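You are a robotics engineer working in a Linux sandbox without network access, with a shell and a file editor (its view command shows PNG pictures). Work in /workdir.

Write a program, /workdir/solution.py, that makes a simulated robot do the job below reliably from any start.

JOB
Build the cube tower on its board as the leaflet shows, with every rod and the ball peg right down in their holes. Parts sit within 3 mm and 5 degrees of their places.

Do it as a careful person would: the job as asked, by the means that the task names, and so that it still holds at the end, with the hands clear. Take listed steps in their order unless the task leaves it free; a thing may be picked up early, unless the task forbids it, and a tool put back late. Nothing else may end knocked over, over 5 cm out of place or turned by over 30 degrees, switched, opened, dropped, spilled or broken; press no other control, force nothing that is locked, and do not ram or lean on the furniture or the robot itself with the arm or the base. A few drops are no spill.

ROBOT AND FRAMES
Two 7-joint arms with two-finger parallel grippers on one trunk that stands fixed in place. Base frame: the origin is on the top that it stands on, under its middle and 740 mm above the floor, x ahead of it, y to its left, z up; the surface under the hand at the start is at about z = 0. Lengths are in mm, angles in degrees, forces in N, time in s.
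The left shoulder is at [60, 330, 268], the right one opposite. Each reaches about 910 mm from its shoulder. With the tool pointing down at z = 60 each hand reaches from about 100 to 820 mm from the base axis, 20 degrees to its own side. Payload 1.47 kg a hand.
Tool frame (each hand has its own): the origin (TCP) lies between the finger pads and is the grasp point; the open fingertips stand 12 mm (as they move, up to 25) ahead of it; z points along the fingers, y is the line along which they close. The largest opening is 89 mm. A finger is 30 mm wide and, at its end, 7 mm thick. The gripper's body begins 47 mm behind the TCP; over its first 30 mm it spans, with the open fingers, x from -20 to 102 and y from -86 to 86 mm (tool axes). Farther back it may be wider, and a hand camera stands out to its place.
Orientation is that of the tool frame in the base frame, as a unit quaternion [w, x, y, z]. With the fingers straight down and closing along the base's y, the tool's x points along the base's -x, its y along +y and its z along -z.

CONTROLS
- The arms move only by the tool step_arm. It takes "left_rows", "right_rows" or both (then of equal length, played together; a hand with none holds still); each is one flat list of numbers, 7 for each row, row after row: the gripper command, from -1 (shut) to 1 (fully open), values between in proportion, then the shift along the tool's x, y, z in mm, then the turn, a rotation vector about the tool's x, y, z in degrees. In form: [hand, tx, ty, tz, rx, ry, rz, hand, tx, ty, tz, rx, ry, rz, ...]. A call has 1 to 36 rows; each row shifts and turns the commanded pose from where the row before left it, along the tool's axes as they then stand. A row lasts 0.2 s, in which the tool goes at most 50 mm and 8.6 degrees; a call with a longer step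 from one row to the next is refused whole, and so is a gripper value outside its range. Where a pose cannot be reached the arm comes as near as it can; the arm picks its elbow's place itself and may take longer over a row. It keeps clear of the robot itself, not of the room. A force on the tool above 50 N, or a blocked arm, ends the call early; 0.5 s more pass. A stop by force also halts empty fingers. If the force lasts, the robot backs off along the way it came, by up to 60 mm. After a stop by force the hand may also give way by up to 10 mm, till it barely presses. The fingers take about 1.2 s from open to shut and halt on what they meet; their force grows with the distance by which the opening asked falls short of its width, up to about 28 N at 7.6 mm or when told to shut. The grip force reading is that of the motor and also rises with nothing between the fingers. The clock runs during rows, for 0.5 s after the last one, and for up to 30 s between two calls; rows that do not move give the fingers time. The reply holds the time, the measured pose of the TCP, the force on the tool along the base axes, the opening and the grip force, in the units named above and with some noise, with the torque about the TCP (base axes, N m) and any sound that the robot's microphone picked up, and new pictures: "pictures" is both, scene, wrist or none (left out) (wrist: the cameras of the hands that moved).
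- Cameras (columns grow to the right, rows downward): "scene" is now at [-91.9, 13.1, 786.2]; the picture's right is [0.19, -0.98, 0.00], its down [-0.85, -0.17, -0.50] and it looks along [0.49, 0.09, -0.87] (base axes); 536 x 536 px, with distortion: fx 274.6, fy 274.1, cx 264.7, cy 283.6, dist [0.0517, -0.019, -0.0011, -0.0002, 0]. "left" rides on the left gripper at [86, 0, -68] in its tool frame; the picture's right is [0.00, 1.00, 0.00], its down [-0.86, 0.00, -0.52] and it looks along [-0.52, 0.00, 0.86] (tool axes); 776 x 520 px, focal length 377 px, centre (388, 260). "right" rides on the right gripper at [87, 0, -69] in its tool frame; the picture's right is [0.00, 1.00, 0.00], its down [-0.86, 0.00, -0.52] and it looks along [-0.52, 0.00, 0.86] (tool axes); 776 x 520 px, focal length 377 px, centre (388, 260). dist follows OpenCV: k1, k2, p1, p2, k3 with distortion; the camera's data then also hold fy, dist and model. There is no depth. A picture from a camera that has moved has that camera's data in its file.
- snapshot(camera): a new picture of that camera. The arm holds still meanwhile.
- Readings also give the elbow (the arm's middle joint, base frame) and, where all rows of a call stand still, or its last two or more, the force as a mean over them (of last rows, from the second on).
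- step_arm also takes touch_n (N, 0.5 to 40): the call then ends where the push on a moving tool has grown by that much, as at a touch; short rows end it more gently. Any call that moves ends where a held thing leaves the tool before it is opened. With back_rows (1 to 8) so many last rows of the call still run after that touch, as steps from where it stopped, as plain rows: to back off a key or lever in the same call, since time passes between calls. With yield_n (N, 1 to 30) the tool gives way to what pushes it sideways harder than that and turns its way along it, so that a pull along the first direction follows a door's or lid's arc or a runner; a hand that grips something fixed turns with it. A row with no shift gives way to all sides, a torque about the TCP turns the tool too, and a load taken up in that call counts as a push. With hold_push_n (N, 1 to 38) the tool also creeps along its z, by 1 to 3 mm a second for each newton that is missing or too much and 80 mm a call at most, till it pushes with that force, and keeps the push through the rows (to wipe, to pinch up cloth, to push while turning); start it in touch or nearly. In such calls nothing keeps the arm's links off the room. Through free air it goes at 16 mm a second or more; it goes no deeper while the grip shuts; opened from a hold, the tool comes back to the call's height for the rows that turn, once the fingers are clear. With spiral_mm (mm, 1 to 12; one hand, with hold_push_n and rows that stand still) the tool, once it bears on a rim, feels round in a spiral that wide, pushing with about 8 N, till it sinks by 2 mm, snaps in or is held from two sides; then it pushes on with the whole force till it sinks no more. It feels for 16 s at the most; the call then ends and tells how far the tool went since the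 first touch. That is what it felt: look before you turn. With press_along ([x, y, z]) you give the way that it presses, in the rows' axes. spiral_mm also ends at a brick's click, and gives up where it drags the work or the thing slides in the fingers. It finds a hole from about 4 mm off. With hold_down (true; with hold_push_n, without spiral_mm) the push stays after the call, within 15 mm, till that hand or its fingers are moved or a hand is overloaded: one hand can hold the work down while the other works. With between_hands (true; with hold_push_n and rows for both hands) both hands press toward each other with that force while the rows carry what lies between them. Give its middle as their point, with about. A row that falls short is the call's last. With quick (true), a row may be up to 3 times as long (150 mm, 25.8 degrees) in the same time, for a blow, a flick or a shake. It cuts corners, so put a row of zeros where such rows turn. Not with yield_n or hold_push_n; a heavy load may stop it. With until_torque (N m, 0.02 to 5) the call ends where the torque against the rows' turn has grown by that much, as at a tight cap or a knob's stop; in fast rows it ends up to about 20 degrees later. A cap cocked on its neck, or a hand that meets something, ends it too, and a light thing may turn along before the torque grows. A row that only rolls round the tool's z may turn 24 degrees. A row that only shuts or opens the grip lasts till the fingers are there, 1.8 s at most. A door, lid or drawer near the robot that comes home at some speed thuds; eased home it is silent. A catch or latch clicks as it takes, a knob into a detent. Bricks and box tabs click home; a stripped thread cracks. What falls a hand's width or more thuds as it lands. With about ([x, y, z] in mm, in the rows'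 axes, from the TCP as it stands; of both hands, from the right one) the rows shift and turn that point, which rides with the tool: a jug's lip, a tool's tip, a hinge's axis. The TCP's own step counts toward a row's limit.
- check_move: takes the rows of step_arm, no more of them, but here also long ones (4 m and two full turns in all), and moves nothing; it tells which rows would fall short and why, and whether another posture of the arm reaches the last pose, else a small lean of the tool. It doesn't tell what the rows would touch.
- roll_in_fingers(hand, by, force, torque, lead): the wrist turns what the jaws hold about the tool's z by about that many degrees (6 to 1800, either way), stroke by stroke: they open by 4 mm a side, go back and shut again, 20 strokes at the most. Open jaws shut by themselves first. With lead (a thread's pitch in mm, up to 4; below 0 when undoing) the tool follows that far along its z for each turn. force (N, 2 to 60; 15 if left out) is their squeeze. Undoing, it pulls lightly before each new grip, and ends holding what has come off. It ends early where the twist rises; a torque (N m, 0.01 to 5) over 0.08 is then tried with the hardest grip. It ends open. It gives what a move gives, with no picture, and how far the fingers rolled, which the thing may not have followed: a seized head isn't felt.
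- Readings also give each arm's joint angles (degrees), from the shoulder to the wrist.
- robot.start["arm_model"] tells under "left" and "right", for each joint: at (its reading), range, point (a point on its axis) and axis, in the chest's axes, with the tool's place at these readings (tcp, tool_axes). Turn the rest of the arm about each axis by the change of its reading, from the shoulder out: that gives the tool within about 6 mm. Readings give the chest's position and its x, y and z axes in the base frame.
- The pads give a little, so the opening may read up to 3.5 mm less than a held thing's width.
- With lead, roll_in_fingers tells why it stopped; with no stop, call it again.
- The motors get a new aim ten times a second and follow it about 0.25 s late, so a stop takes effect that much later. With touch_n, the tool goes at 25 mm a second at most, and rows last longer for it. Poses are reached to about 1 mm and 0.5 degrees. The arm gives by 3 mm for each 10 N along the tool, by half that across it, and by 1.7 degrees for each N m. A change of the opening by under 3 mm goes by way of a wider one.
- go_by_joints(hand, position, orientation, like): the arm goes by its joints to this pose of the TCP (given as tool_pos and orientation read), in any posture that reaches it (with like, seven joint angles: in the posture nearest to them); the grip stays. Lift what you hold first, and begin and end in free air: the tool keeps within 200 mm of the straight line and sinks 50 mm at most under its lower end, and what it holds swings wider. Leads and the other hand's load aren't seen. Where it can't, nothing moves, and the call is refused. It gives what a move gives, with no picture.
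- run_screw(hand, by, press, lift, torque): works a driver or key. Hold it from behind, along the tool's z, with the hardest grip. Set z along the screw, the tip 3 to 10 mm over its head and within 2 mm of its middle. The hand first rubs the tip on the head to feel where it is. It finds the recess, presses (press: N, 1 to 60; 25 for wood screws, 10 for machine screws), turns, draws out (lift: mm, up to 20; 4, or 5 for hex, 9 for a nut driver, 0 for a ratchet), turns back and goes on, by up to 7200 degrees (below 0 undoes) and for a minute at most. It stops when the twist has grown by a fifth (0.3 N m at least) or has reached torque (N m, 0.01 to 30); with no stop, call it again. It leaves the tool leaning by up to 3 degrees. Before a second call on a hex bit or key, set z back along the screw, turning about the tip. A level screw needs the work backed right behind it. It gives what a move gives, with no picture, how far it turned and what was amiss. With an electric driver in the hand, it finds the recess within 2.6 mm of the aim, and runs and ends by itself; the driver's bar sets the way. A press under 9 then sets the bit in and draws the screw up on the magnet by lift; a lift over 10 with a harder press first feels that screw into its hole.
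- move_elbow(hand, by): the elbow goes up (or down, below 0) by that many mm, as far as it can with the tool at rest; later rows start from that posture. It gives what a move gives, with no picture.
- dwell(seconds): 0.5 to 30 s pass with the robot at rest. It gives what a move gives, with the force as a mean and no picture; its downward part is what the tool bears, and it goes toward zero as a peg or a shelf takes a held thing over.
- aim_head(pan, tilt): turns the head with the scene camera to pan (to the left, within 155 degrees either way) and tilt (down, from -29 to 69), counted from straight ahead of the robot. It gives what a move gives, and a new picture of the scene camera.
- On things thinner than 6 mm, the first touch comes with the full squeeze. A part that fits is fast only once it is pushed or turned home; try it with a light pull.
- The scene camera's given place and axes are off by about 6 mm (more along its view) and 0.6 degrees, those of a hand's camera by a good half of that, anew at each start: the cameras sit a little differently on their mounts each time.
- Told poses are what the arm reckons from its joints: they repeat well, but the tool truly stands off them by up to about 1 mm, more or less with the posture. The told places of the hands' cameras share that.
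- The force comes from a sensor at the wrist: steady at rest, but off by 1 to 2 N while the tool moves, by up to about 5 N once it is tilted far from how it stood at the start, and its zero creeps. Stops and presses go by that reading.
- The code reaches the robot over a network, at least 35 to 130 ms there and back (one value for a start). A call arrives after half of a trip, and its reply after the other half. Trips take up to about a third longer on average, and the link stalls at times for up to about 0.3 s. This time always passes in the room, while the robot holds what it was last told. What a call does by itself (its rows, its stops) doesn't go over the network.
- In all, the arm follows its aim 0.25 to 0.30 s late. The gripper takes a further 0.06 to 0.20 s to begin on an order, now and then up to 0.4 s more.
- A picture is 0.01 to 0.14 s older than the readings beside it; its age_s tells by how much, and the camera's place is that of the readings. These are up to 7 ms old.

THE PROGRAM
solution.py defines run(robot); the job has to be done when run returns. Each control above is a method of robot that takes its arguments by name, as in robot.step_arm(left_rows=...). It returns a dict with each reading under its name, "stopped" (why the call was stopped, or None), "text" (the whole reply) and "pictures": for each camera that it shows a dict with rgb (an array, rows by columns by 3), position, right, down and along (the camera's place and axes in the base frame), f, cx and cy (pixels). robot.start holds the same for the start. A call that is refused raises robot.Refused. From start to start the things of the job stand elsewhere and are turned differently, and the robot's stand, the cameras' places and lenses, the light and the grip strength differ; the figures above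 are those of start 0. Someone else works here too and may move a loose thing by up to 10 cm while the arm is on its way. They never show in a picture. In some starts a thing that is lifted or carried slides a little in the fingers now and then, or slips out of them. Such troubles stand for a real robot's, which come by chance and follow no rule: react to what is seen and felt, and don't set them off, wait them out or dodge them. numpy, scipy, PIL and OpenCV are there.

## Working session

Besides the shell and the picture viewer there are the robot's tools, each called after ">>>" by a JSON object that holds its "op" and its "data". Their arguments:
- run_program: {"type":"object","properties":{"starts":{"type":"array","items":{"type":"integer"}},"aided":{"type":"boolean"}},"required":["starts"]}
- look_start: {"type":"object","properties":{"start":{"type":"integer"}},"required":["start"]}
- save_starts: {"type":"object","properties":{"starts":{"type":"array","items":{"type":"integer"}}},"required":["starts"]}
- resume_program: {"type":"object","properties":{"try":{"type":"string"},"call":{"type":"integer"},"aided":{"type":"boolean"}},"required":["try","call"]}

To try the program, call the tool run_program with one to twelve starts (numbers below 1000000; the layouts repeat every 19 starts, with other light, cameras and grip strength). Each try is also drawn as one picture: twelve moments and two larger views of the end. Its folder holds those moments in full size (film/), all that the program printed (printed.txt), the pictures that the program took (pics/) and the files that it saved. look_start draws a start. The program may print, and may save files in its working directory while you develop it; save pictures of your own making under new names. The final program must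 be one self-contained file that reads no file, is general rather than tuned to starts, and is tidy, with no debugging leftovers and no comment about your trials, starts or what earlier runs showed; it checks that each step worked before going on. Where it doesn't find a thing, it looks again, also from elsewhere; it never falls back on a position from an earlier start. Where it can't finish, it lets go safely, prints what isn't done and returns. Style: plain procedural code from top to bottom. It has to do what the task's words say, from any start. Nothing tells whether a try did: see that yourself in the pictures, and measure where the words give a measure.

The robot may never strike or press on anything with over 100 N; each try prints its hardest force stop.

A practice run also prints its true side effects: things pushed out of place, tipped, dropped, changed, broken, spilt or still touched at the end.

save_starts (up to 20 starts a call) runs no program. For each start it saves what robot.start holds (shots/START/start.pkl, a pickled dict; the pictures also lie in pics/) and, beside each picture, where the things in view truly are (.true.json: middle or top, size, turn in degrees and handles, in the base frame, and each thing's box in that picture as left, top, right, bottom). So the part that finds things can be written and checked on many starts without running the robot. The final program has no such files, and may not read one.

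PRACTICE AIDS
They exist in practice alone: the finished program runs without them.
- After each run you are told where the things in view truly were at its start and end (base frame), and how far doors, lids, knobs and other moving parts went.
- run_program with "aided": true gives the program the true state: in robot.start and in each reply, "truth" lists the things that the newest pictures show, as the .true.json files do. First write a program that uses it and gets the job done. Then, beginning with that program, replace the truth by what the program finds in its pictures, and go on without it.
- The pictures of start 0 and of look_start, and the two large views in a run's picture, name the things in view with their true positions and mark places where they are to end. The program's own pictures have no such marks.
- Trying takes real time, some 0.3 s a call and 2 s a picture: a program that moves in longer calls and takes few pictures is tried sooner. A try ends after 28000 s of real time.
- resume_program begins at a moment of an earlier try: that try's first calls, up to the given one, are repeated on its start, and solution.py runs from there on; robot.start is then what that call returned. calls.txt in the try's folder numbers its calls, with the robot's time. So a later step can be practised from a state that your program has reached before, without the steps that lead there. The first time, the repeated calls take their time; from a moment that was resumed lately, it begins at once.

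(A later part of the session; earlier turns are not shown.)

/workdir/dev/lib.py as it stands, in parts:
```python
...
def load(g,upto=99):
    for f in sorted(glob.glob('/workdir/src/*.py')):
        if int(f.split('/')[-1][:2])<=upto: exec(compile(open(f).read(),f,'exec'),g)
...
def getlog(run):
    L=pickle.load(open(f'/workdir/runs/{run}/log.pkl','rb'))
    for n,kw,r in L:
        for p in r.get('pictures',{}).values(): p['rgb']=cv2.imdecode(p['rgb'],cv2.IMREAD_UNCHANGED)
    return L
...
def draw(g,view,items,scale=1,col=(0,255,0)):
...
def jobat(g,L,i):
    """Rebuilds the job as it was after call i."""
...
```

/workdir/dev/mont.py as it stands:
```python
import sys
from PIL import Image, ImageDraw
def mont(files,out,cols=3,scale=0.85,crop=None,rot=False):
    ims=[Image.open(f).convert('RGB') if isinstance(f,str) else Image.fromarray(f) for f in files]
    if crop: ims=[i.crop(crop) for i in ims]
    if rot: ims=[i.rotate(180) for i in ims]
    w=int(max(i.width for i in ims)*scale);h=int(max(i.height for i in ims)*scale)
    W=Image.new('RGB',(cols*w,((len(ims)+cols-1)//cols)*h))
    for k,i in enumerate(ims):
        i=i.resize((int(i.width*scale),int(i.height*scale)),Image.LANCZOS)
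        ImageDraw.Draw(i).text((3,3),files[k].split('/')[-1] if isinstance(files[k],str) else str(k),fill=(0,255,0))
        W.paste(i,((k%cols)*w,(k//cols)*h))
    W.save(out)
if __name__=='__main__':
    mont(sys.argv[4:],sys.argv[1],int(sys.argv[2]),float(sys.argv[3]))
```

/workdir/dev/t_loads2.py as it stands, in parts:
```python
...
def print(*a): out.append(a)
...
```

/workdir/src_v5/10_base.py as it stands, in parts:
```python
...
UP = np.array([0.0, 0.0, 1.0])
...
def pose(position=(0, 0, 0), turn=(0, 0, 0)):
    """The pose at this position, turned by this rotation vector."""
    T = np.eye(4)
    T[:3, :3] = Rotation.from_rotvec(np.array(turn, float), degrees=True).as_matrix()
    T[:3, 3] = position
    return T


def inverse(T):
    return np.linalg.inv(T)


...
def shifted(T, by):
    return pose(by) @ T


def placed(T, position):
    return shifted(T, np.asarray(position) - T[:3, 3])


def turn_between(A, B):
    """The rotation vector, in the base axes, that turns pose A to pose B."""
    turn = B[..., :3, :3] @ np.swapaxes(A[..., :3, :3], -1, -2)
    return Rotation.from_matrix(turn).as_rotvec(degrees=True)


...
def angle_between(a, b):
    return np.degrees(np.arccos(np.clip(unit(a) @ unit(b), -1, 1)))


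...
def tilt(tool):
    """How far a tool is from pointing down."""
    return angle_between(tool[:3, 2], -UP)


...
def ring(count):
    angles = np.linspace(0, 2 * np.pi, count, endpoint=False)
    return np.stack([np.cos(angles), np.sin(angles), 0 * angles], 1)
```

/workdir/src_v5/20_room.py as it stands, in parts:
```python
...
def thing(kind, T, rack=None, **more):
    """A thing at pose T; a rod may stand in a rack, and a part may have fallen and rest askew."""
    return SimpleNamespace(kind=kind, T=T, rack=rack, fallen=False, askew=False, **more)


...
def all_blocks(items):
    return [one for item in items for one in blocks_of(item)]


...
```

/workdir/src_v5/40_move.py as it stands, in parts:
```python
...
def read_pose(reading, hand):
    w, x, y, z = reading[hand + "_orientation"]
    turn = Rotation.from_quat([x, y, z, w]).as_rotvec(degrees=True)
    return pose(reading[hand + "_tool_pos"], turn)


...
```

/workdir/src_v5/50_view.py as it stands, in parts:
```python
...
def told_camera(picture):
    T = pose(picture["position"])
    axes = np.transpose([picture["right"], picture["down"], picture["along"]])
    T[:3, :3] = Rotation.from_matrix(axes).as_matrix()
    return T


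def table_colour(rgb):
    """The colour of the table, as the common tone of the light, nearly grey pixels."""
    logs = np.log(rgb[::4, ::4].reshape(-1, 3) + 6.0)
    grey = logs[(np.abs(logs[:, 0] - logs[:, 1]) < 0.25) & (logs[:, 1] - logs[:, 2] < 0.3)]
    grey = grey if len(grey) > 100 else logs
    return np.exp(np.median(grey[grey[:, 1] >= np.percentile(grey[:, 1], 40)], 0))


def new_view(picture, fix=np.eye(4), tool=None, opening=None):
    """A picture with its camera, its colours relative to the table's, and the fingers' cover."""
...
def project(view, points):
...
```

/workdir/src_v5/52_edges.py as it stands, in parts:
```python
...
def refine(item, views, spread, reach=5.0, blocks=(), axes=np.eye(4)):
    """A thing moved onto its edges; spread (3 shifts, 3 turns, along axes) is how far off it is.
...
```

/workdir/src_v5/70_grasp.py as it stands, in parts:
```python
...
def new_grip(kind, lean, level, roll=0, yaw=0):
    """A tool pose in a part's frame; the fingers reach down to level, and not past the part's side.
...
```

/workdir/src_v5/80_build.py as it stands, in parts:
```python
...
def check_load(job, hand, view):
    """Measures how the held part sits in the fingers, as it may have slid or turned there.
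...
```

```bash
cd /workdir/dev; cat ../runs/019_start155/pics/424_right.json; cat > t_155.py <<'E'
from lib import *
load(globals())
L=getlog('020_start155')
i=max(i for i,(n,kw,r) in enumerate(L) if n=='snapshot' and r['job']['load'] and any(l and l[0]=='peg' for l in r['job']['load'].values()))
pegs=[i for i,(n,kw,r) in enumerate(L) if n=='snapshot' and any(l and l[0]=='peg' for l in r.get('job',{'load':{}})['load'].values())]
print(pegs,[ (list(L[i][2]['pictures']),) for i in pegs])
job=jobat(globals(),L,pegs[0])
print(job.arm['right'].load and job.arm['right'].load.T.round(2),job.reading['right_opening'])
def vw(k):
    p=json.load(open('/workdir/runs/019_start155/pics/%s_right.json'%k));p['rgb']=cv2.imread('/workdir/runs/019_start155/pics/%s_right.png'%k)[:,:,::-1].copy()
    return new_view(p,job.arm['right'].camera_fix,told_camera(p)@inverse(job.arm['right'].mount),23.0)
ims=[]
g=new_grip('peg',0,-12)
ld=thing('peg',inverse(g.T),direct=True,width=24)
job.arm['right'].load=ld
for k in (420,424,433):
    v=vw(k);before=thing('peg',v.tool@ld.T)
    print(k,v.tool[:3,3].round(1),tilt(v.tool))
    blocks=all_blocks([job.board]+job.built)
    held=before.T
    fits=[refine(thing('peg',T),[v],[0.3, 0.3, 4, 6, 6, 6],4,blocks) for T in [shifted(held, UP * by) for by in (0, -5, -10, 5, 10)]+[held @ pose(turn=by * axis) for by in (15, 35) for axis in ring(8)]]
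    for f in fits:
        m=inverse(held)@f.T;print('    ',m[:3,3].round(1),turn_between(np.eye(4),m).round(1),round(f.support,2),f.fitting)
    check_load(job,'right',v)
    ims.append(draw(globals(),v,[thing('peg',v.tool@ld.T)],3)[700:1350,900:1450])
cv2.imwrite('/workdir/v/c155.png',np.hstack(ims)[:,:,::-1])
E
python3 t_155.py
```

```text
{"position": [399.6, -24.2, 366.5], "right": [0.6389, -0.7693, -0.0054], "down": [-0.6571, -0.5492, 0.5163], "along": [-0.4002, -0.3262, -0.8563], "f": 377.3, "cx": 388.0, "cy": 260.0, "age_s": 0.031}[359, 362, 365] [(['right'],), (['right'],), (['right'],)]
[[ 1.    0.    0.   -0.04]
 [ 0.   -1.    0.    0.  ]
 [ 0.   -0.   -1.   13.1 ]
 [ 0.    0.    0.    1.  ]] 23.1
420 [ 425.9 -399.1  101.5] 0.16244609143163186
     [ 0.2  0.1 -1.5] [-0.8 -0.8 -0.4] 1.0 46
     [ 0.2  0.1 -1.5] [-0.8 -0.8 -0.3] 1.0 46
     [  0.   -0.1 -13.7] [3.3 0.4 0.1] 0.18 9
     [0.  0.  1.8] [-0.7 -6.7 -0.2] 0.62 30
     [ 0.1 -0.2 13.2] [ 1.3  1.5 -0.1] 0.3 13
     [ 0.2  0.1 -1.5] [22.2  1.8 -0.1] 0.74 28
     [ 0.2  0.1 -1.5] [19.9 11.9 -1.4] 0.79 27
     [ 0.2  0.1 -1.5] [ 1.1 14.9 -0.2] 0.78 25
     [ 0.2  0.1 -1.5] [-21.   10.4   1.3] 0.79 26
     [ 0.2  0.1 -1.6] [-22.8   2.4  -0.1] 0.73 27
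     [ 0.2  0.1 -1.5] [-0.9 -0.8 -0.5] 1.0 46
     [ 0.2  0.1 -1.5] [-0.8 -0.9 -0.5] 1.0 46
     [ 0.2  0.1 -1.5] [-0.8 -0.8 -0.3] 1.0 46
     [ 0.2  0.1 -1.5] [39.5  3.1  0.8] 0.83 25
     [ 0.2  0.1 -1.5] [24.9 26.6  0.5] 0.96 25
     [ 0.2  0.1 -1.5] [ 0. 35.  0.] 1.0 24
     [ 0.2  0.1 -1.5] [-25.2  26.3  -0.6] 0.92 23
     [ 0.2  0.1 -1.5] [-41.3   4.5  -1.2] 0.86 24
     [ 0.2  0.1 -1.5] [-32.  -22.7  -1.8] 0.57 24
     [ 0.1  0.1 -1.6] [  0.3 -29.9  -0. ] 0.55 29
     [ 0.2  0.1 -1.5] [ 31.1 -23.5   1.3] 0.58 26
   load [ 0.2  0.1 -1.5] [-0.8 -0.8 -0.4] 1.0 21
424 [332.3 -79.6 296.7] 0.45195054877137764
     [-0.   0.3 -4.4] [ 4.7 13.7 -5.6] 0.82 28
     [-0.   0.3 -4.4] [-3.3 -1.3  2.9] 0.66 31
     [-0.1 -0.4 -5.9] [-2.   1.  -0.1] 0.39 17
     [0.  0.1 4.4] [0.4 5.3 0.2] 0.33 14
     [ 0.   0.1 10.1] [ 0.5  2.5 -0.5] 0.41 18
     [-0.1  0.3 -4.4] [19.5  2.1 -8. ] 0.68 30
     [-0.   0.3 -4.4] [ 9.5 10.7  6.4] 0.8 28
     [-0.1  0.3 -4.4] [-2.2 12.5 -8.7] 0.85 28
     [-0.1  0.3 -4.4] [-11.2  10.6  10. ] 0.73 27
     [-0.2  0.2 -4.5] [-25.3  -2.7   7.3] 0.95 42
     [-0.1  0.3 -4.5] [-11.7  -5.2  -7.3] 0.65 31
     [-0.1  0.3 -4.4] [-3.1 -5.5 -7.9] 0.62 31
     [-0.1  0.3 -4.5] [12.  -9.  -8.6] 0.57 29
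     [-0.1  0.3 -4.4] [40.9  9.5 -4.4] 0.9 26
     [-0.   0.3 -4.3] [26.3 26.2  3.6] 0.93 25
     [-0.   0.3 -4.3] [ 4.5 36.5  7.5] 1.0 24
     [-0.   0.3 -4.4] [-29.2  25.3  -6.8] 0.89 24
     [-0.2  0.3 -4.6] [-33.7  -8.2  -5.7] 0.88 35
     [-0.2  0.3 -4.6] [-27.7 -15.6  -9.9] 0.82 37
     [-0.2  0.2 -4.5] [ -3.3 -33.6  -5.8] 0.68 38
     [-0.2  0.3 -4.5] [ 28.5 -23.9   8.7] 0.6 28
   load [-0.2  0.2 -4.5] [-25.3  -2.7   7.3] 0.95 21
433 [335.2 -78.9 274.2] 1.0399877174056582
     [-0.1  0.2  0.1] [-0.3  0.1  6.8] 0.97 32
     [-0.2  0.2  0.1] [ -3.9 -10.4  -6.4] 0.77 33
     [-0.8  4.4 -8.6] [1.6 2.  0. ] 0.36 12
     [-0.1  0.2  0.2] [-0.3  0.1  7.1] 0.97 32
     [ 0.8 -4.3  8.5] [ 0.1 -6.5 -0.5] 0.46 17
     [-0.1  0.3  0.2] [18.4  2.5 -6.9] 0.93 26
     [-0.1  0.2  0.2] [ 2.4 17.  -7. ] 1.0 28
     [-0.1  0.2  0.2] [ 0.9 16.6 -7.8] 1.0 26
     [-0.1  0.2  0.3] [-16.5   8.6  -2.3] 1.0 25
     [-0.2  0.3  0. ] [-13.5 -12.   -4.2] 0.93 39
     [-0.2  0.3  0. ] [-13.9 -13.2  -4.6] 0.88 38
     [-0.2  0.2  0.1] [ -3.5 -11.3  -6.9] 0.81 35
     [-0.1  0.3  0.1] [ 12.6 -25.2   2.6] 0.79 37
     [-0.1  0.2  0.2] [45.5  3.4  9.6] 0.97 29
     [-0.1  0.2  0.2] [30.8 23.8  7.8] 0.96 24
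     [-0.1  0.2  0.2] [ 4.7 32.3  8.2] 0.96 24
     [-0.1  0.2  0.2] [-22.7  23.9   1.3] 1.0 27
     [-0.2  0.2  0.1] [-39.   -3.8  -3.4] 0.76 29
     [-0.3  0.3  0. ] [-18.3 -22.1  -5.2] 0.84 37
     [-0.4  0.3 -0.1] [ -3.4 -27.9   8.5] 0.58 32
     [-0.2  0.2  0.1] [ 23.5 -29.7  -1.5] 0.81 30
   load [-0.2  0.3  0. ] [-13.5 -12.   -4.2] 0.93 21
```

View /workdir/v/c155.png

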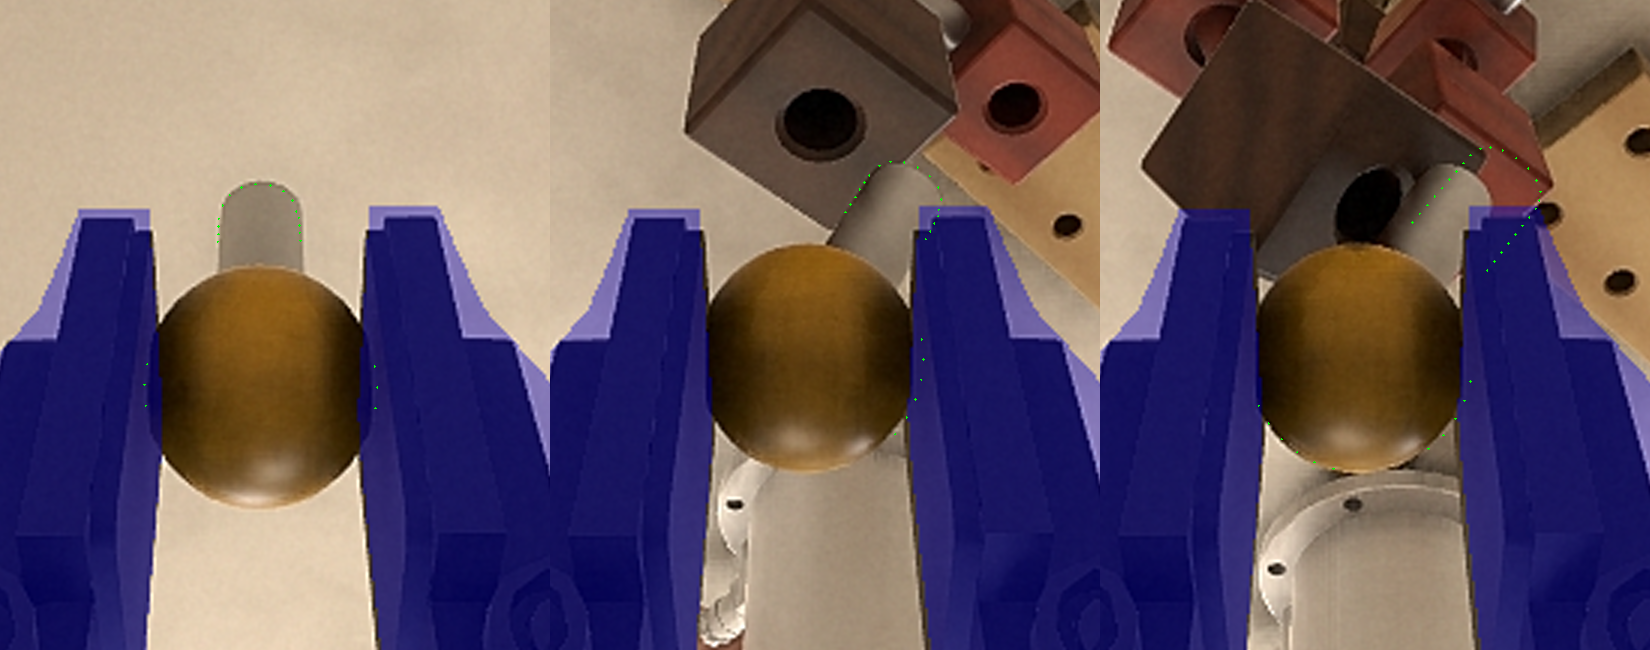

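```bash
cd /workdir/dev; cat > mk_pegs.py <<'E'
from lib import *
load(globals())
import os
out=[]
for run in sorted(os.listdir('/workdir/runs')):
    if not os.path.exists(f'/workdir/runs/{run}/log.pkl') or int(run[:3])<12: continue
    L=pickle.load(open(f'/workdir/runs/{run}/log.pkl','rb'))
    for i,(n,kw,r) in enumerate(L):
        j=r.get('job')
        if n=='snapshot' and j and 'refused' not in r:
            h=list(r['pictures'])[0]
            if h in j['load'] and j['load'][h] and j['load'][h][0]=='peg':
                rd=[r_ for _,_,r_ in L[:i+1] if 'left_tool_pos' in r_][-1]
                p=dict(r['pictures'][h]);p['rgb']=cv2.imdecode(p['rgb'],cv2.IMREAD_UNCHANGED)
                out.append(dict(run=run,i=i,where=r['where'][-2],pic=p,fix=j['fix'][h],tool=read_pose(rd,h),opening=rd[h+'_opening'],load=j['load'][h][1],built=j['built'],things=j['things']))
L=getlog('020_start155');job=jobat(globals(),L,359)
for k,w in ((420,'take'),(424,'put_in'),(433,'sits_right')):
    p=json.load(open('/workdir/runs/019_start155/pics/%s_right.json'%k));p['rgb']=cv2.imread('/workdir/runs/019_start155/pics/%s_right.png'%k)[:,:,::-1].copy()
    j=L[359][2]['job']
    out.append(dict(run='019_start155',i=k,where=w,pic=p,fix=j['fix']['right'],tool=told_camera(p)@inverse(job.arm['right'].mount),opening=23.1,load=j['load']['right'][1]@pose((0,0,0 if k==420 else -1.5)),built=j['built'],things=j['things']))
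pickle.dump(out,open('pegs.pkl','wb'))
from collections import Counter
print(len(out),Counter(o['where'] for o in out))
E
python3 mk_pegs.py; cat mont.py; for r in ../runs/01[458]*/lines.txt ../runs/020*/lines.txt; do awk '/^peg /{p=1} p&&/^      /{printf "%s ", $1} END{print ""}' $r; done | tr '\n' '|'
```

```text
126 Counter({'put_in': 56, 'sits_right': 37, 'take': 27, 'look': 6})
import sys
from PIL import Image, ImageDraw
def mont(files,out,cols=3,scale=0.85,crop=None,rot=False):
    ims=[Image.open(f).convert('RGB') if isinstance(f,str) else Image.fromarray(f) for f in files]
    if crop: ims=[i.crop(crop) for i in ims]
    if rot: ims=[i.rotate(180) for i in ims]
    w=int(max(i.width for i in ims)*scale);h=int(max(i.height for i in ims)*scale)
    W=Image.new('RGB',(cols*w,((len(ims)+cols-1)//cols)*h))
    for k,i in enumerate(ims):
        i=i.resize((int(i.width*scale),int(i.height*scale)),Image.LANCZOS)
        ImageDraw.Draw(i).text((3,3),files[k].split('/')[-1] if isinstance(files[k],str) else str(k),fill=(0,255,0))
        W.paste(i,((k%cols)*w,(k//cols)*h))
    W.save(out)
if __name__=='__main__':
    mont(sys.argv[4:],sys.argv[1],int(sys.argv[2]),float(sys.argv[3]))
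-1.1 |6.0 2.3 1.0 |-1.7 |-1.4 |-1.3 |-1.0 |-1.0 |-1.4 |-0.8 |-1.5 |-1.4 |-0.1 -0.2 10.0 -0.5 -0.5 -0.7 |-1.2 |-1.5 -1.1 -0.7 9.1 5.3 3.2 2.8 2.1 |-1.2 -1.1 |-0.5 |-0.8 -0.8 |-0.8 -0.8 -0.7 |-0.3 |-0.2 |-0.4 |-1.0 |-1.1 |-0.3 |-1.2 |-1.1 |-0.2 |-0.5 |-0.7 |-1.1 |-0.9 |-1.2 |-1.3 |
```

```bash
cd /workdir/dev; cat > t_pegm.py <<'E'
from lib import *
load(globals())
D=pickle.load(open('pegs.pkl','rb'))
ims=[]
for k,o in enumerate(D):
    if o['where'] not in sys.argv[1:]: continue
    v=new_view(o['pic'],o['fix'],o['tool'],o['opening'])
    c=project(v,(o['tool']@o['load'])[:3,3]).astype(int)
    im=np.pad(o['pic']['rgb'],((100,100),(0,0),(0,0)))[c[1]+100-95:c[1]+100+15,c[0]-65:c[0]+65].copy()
    im=np.clip(im*(200/table_colour(o['pic']['rgb']).mean()),0,255).astype(np.uint8)
    im=cv2.resize(im,None,fx=1.5,fy=1.5,interpolation=cv2.INTER_CUBIC)
    cv2.putText(im,'%d %s'%(k,o['run'][:3]+'/'+o['run'][9:]),(2,12),0,.45,(0,255,0),1);ims.append(im)
ims+=[ims[0]*0]*(-len(ims)%9)
cv2.imwrite('/workdir/v/pegs.png',np.vstack([np.hstack(ims[i:i+9]) for i in range(0,len(ims),9)])[:,:,::-1])
E
python3 t_pegm.py put_in
```

```text
(no output)
```

View /workdir/v/pegs.png

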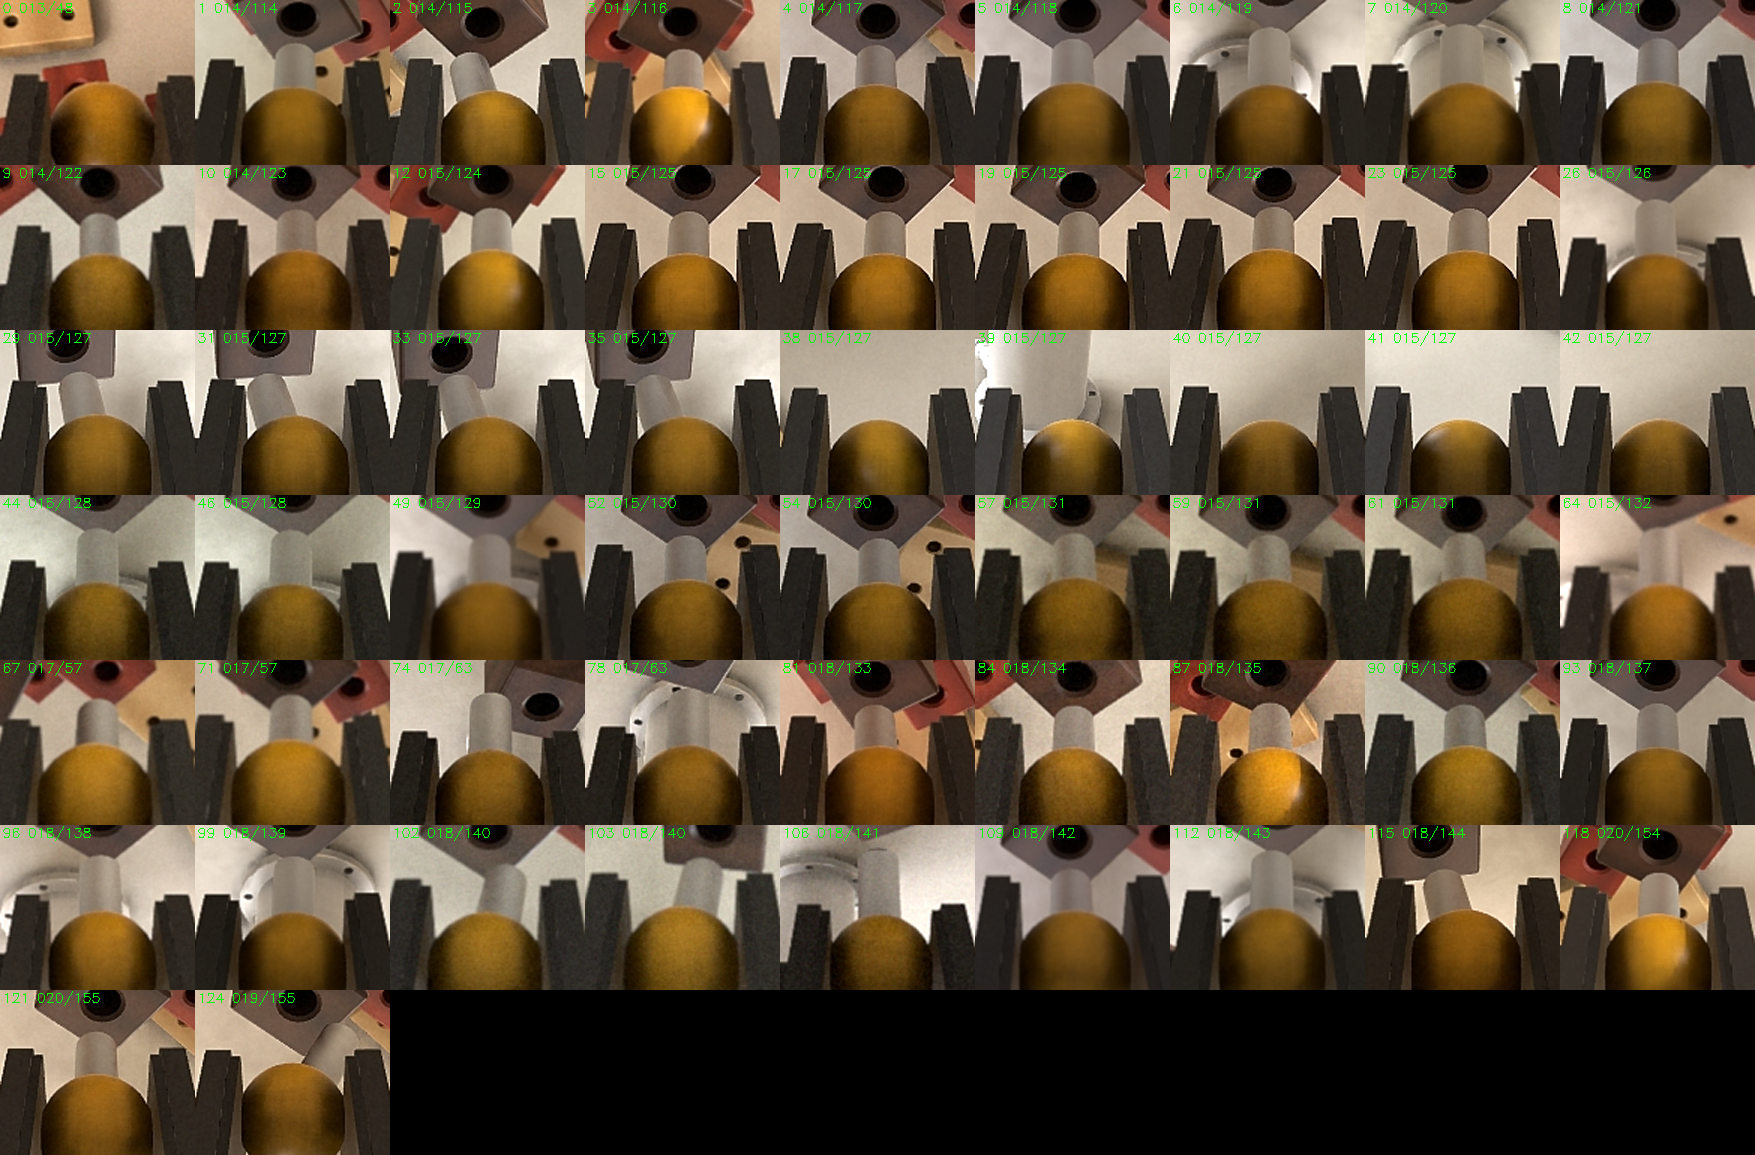

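```bash
cd /workdir/dev; nproc; cat > t_peg2.py <<'E'
from lib import *
load(globals())
import time
from multiprocessing import Pool
D=pickle.load(open('pegs.pkl','rb'))
def one(k):
    cv2.setNumThreads(1)
    o=D[k];t=time.time()
    v=new_view(o['pic'],o['fix'],o['tool'],o['opening'])
    blocks=all_blocks([thing(*b) for b in o['built']]+[thing(*b) for b in o['things'] if b[0]=='board'])
    held=o['tool']@o['load'];sp=[0.3,0.3,4,6,6,6]
    fits=[refine(thing('peg',shifted(held,UP*by)),[v],sp,4,blocks) for by in (0,-5,-10,5,10)]
    f0=max(fits,key=lambda f:f.fitting*f.support)
    base=placed(held,f0.T[:3,3])
    null=refine(thing('peg',base),[v],[.3,.3,1,1.5,1.5,.01],1.5,blocks)
    fits=[refine(thing('peg',base@pose(turn=by*axis)),[v],[.3,.3,1,4,4,.01],2.5,blocks) for by in (8,16,24,32,40) for axis in ring(by*3//4)]
    fits.sort(key=lambda f:-f.fitting*f.support)
    best=fits[0];sec=next((f for f in fits if angle_between(f.T[:3,2],best.T[:3,2])>8),best)
    d=lambda f:'%s %2d %.2f'%(np.array2string(turn_between(np.eye(4),inverse(held)@f.T)[:2],formatter={'all':lambda x:'%5.1f'%x}),f.fitting,f.support)
    return '%3d %s %-6s dz %4.1f null %s | best %s | 2nd %s %.1fs'%(k,o['run'][:3]+'/'+o['run'][9:],o['where'][:6],(base-held)[2,3],d(null),d(best),d(sec),time.time()-t)
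ks=[k for k,o in enumerate(D) if o['where'] in sys.argv[1:]]
with Pool(4) as p: print('\n'.join(p.map(one,ks)))
E
OMP_NUM_THREADS=1 OPENBLAS_NUM_THREADS=1 python3 t_peg2.py put_in
```

```text
2
  0 013/48 put_in dz  3.9 null [  0.0   0.0] 24 0.86 | best [ -1.0   8.5] 28 0.88 | 2nd [ 17.1  31.7] 35 0.67 2.8s
  1 014/114 put_in dz  0.0 null [ -0.8  -0.8] 43 0.98 | best [ -0.8  -0.9] 44 0.98 | 2nd [ -0.7 -10.0] 39 0.80 2.7s
  2 014/115 put_in dz  0.8 null [ -2.0   0.3] 29 0.66 | best [ 10.7  -0.0] 46 1.00 | 2nd [  9.0   8.7] 35 0.88 3.0s
  3 014/116 put_in dz -0.8 null [ -1.0   0.2] 45 1.00 | best [ -1.1   0.4] 45 1.00 | 2nd [ -1.5 -10.8] 42 0.81 3.1s
  4 014/117 put_in dz -0.7 null [ -0.4  -0.1] 43 1.00 | best [ -0.4  -0.1] 43 1.00 | 2nd [-25.8  -7.0] 36 0.90 2.7s
  5 014/118 put_in dz -0.2 null [ -0.0  -0.6] 44 0.96 | best [ -0.0  -0.6] 45 0.98 | 2nd [  0.2  -9.1] 42 0.84 2.7s
  6 014/119 put_in dz -0.2 null [  0.3  -0.7] 46 0.92 | best [  0.4  -0.8] 46 0.92 | 2nd [ 26.5  -1.4] 35 0.78 2.9s
  7 014/120 put_in dz  0.1 null [  0.3  -0.7] 45 0.88 | best [  0.4  -0.8] 45 0.88 | 2nd [-22.2  -3.5] 38 0.79 2.9s
  8 014/121 put_in dz -0.9 null [ -1.6  -0.2] 46 1.00 | best [ -1.6  -0.1] 46 1.00 | 2nd [ -1.7 -11.0] 44 0.86 2.9s
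  9 014/122 put_in dz  0.1 null [  0.7   0.0] 43 0.98 | best [  0.8   0.0] 43 0.98 | 2nd [  1.8 -12.3] 39 0.78 3.1s
 10 014/123 put_in dz -0.7 null [  0.4  -0.5] 46 0.98 | best [  0.4  -0.6] 46 0.98 | 2nd [  0.1 -12.4] 44 0.86 3.0s
 12 015/124 put_in dz -0.8 null [  0.2  -0.9] 44 0.98 | best [  0.3  -1.0] 45 0.98 | 2nd [ -0.1 -13.2] 40 0.82 3.0s
 15 015/125 put_in dz  0.6 null [  0.8  -0.0] 44 0.98 | best [  0.9  -0.0] 44 0.98 | 2nd [ -0.0  -8.4] 39 0.81 3.3s
 17 015/125 put_in dz  0.5 null [ -2.0   2.1] 39 0.80 | best [ -1.6  13.9] 44 0.98 | 2nd [ -2.6   1.7] 41 0.84 3.1s
 19 015/125 put_in dz  0.5 null [  0.7  -0.0] 34 0.69 | best [  1.1  15.7] 45 1.00 | 2nd [-34.6 -16.2] 37 0.84 3.3s
 21 015/125 put_in dz -0.6 null [ -1.5   2.1] 37 0.76 | best [ -1.4  13.0] 45 1.00 | 2nd [ -2.1   4.3] 39 0.83 3.2s
 23 015/125 put_in dz -0.1 null [ -1.3   1.4] 36 0.73 | best [ -1.7  12.6] 45 1.00 | 2nd [ -2.6   1.5] 39 0.80 3.2s
 26 015/126 put_in dz -0.1 null [ -0.3  -0.7] 47 0.92 | best [ -0.3  -0.7] 47 0.92 | 2nd [-19.0  28.5] 33 1.00 2.8s
 29 015/127 put_in dz -0.5 null [ -0.0  -0.3] 46 1.00 | best [ -0.0  -0.3] 46 1.00 | 2nd [  1.1  -8.7] 40 0.82 2.9s
 31 015/127 put_in dz -0.1 null [ -0.1   0.6] 39 0.81 | best [ -4.2  15.1] 43 0.96 | 2nd [ -0.5   1.8] 43 0.84 2.9s
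 33 015/127 put_in dz  0.4 null [  0.5   0.3] 27 0.61 | best [ 23.4  -0.8] 44 1.00 | 2nd [ 32.6  -9.9] 30 0.83 3.0s
 35 015/127 put_in dz  0.4 null [  0.8   0.6] 34 0.79 | best [ -4.3  15.8] 41 0.95 | 2nd [ -0.9   6.1] 35 0.85 2.9s
 38 015/127 put_in dz  0.0 null [ -0.7   1.1] 33 0.97 | best [  3.0  14.2] 40 0.85 | 2nd [-17.7  37.2] 42 0.79 2.5s
 39 015/127 put_in dz -0.0 null [ -1.3   0.1] 34 0.72 | best [-28.5   7.9] 39 0.97 | 2nd [-31.9  18.0] 39 0.93 2.8s
 40 015/127 put_in dz -0.6 null [  0.5   1.0] 32 0.82 | best [  9.2 -12.8] 33 0.94 | 2nd [-11.4  28.3] 36 0.86 2.7s
 41 015/127 put_in dz  0.5 null [  0.2   0.8] 32 0.97 | best [ -5.2  16.1] 41 0.85 | 2nd [  4.8  40.3] 42 0.78 2.6s
 42 015/127 put_in dz -0.2 null [ -1.8  -0.6] 33 0.79 | best [  5.4 -15.5] 34 1.00 | 2nd [ 16.3  -4.7] 37 0.82 2.9s
 44 015/128 put_in dz -0.2 null [ -0.7  -0.4] 48 0.94 | best [ -0.7  -0.3] 48 0.94 | 2nd [ -1.3 -18.9] 43 0.80 3.0s
 46 015/128 put_in dz  0.1 null [  1.8  -0.7] 40 0.75 | best [  2.2  14.5] 48 0.94 | 2nd [  1.4  -4.2] 42 0.76 2.9s
 49 015/129 put_in dz  0.7 null [ -2.0  -0.2] 45 0.98 | best [ -2.2  -0.2] 45 0.98 | 2nd [ -3.1 -12.5] 39 0.78 3.1s
 52 015/130 put_in dz -0.1 null [  0.3  -0.0] 46 0.98 | best [  0.4  -0.0] 46 0.98 | 2nd [  0.6 -10.4] 43 0.84 3.0s
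 54 015/130 put_in dz  0.6 null [  0.8   0.3] 33 0.62 | best [  1.7  18.4] 47 1.00 | 2nd [-30.3 -11.0] 37 0.84 3.1s
 57 015/131 put_in dz -0.1 null [  0.2  -0.7] 40 0.89 | best [  0.2  -0.6] 40 0.89 | 2nd [  1.2 -11.2] 39 0.80 2.9s
 59 015/131 put_in dz  0.4 null [ -1.8  -0.8] 34 0.69 | best [ -3.3  12.0] 42 0.93 | 2nd [-35.1  -9.9] 37 0.88 3.1s
 61 015/131 put_in dz  0.0 null [ -0.4  -0.9] 34 0.69 | best [ -2.3  11.7] 40 0.89 | 2nd [-35.4  -8.6] 35 0.88 3.0s
 64 015/132 put_in dz  0.7 null [  2.1  -0.1] 44 0.88 | best [  2.1   0.1] 44 0.88 | 2nd [  2.7  20.6] 36 0.82 3.3s
 67 017/57 put_in dz  0.1 null [ -1.5  -0.9] 42 0.91 | best [ -1.6  -1.0] 42 0.91 | 2nd [ 20.0 -25.8] 37 0.76 2.7s
 71 017/57 put_in dz -0.7 null [ -1.6  -1.3] 45 0.98 | best [ -1.6  -1.3] 45 0.98 | 2nd [ -0.3 -37.8] 41 0.75 2.9s
 74 017/63 put_in dz  1.0 null [ -0.4  -0.1] 48 0.98 | best [ -0.5  -0.1] 49 1.00 | 2nd [ -0.9 -10.5] 42 0.79 2.9s
 78 017/63 put_in dz -0.1 null [ -0.2  -0.2] 48 0.94 | best [ -0.2  -0.0] 48 0.94 | 2nd [-25.2 -21.1] 41 0.87 3.0s
 81 018/133 put_in dz  0.1 null [  0.5  -0.1] 43 1.00 | best [  0.6  -0.1] 44 1.00 | 2nd [  0.8 -10.1] 42 0.86 3.0s
 84 018/134 put_in dz  0.3 null [ -0.4  -0.4] 47 1.00 | best [ -0.4  -0.4] 47 1.00 | 2nd [ -0.4 -12.1] 43 0.84 2.9s
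 87 018/135 put_in dz  0.6 null [  0.2  -0.3] 46 1.00 | best [  0.2  -0.2] 46 1.00 | 2nd [  0.4  -8.6] 43 0.86 2.9s
 90 018/136 put_in dz  0.5 null [  0.8  -0.4] 44 1.00 | best [  0.9  -0.4] 44 1.00 | 2nd [  0.6 -10.7] 41 0.84 2.9s
 93 018/137 put_in dz  0.4 null [ -0.1  -0.1] 44 1.00 | best [ -0.1  -0.1] 44 1.00 | 2nd [ -0.3  -9.5] 41 0.84 2.9s
 96 018/138 put_in dz -0.2 null [  0.4  -0.8] 47 0.90 | best [  0.4  -0.6] 48 0.92 | 2nd [  1.6 -19.9] 43 0.77 3.0s
 99 018/139 put_in dz  0.0 null [ -0.8  -0.5] 42 0.84 | best [ -1.0  -0.6] 43 0.86 | 2nd [  0.1  11.6] 34 0.81 3.0s
102 018/140 put_in dz  1.4 null [  1.3  -0.2] 27 0.60 | best [ -9.1   0.4] 44 1.00 | 2nd [-16.3  20.3] 29 0.88 2.7s
103 018/140 put_in dz  0.3 null [ -0.1  -0.7] 43 0.96 | best [  0.1  -0.7] 44 1.00 | 2nd [ -0.6  -9.0] 40 0.82 2.2s
106 018/141 put_in dz  0.2 null [  0.6   0.3] 50 0.96 | best [  0.6   0.7] 50 0.96 | 2nd [  1.2 -15.8] 49 0.88 1.4s
109 018/142 put_in dz -0.1 null [ -0.2  -0.5] 44 1.00 | best [ -0.2  -0.5] 44 1.00 | 2nd [ 21.9  -3.4] 35 0.90 1.3s
112 018/143 put_in dz -0.8 null [ -0.4  -0.5] 49 0.96 | best [ -0.4  -0.4] 49 0.96 | 2nd [ -0.4  -9.1] 44 0.83 1.3s
115 018/144 put_in dz  0.0 null [  0.3  -0.2] 47 1.00 | best [  0.2  -0.1] 47 1.00 | 2nd [  2.0  -9.7] 41 0.80 1.9s
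118 020/154 put_in dz  0.4 null [ -0.1  -0.6] 46 1.00 | best [ -0.1  -0.6] 46 1.00 | 2nd [-17.7   6.5] 39 0.89 1.4s
121 020/155 put_in dz -0.5 null [  0.2  -0.2] 46 1.00 | best [  0.3  -0.2] 46 1.00 | 2nd [-29.2 -13.7] 37 0.88 1.3s
124 019/155 put_in dz -4.4 null [  0.2  -1.2] 31 0.66 | best [-25.5  -4.3] 41 0.98 | 2nd [-19.6   7.7] 39 0.89 1.3s
```

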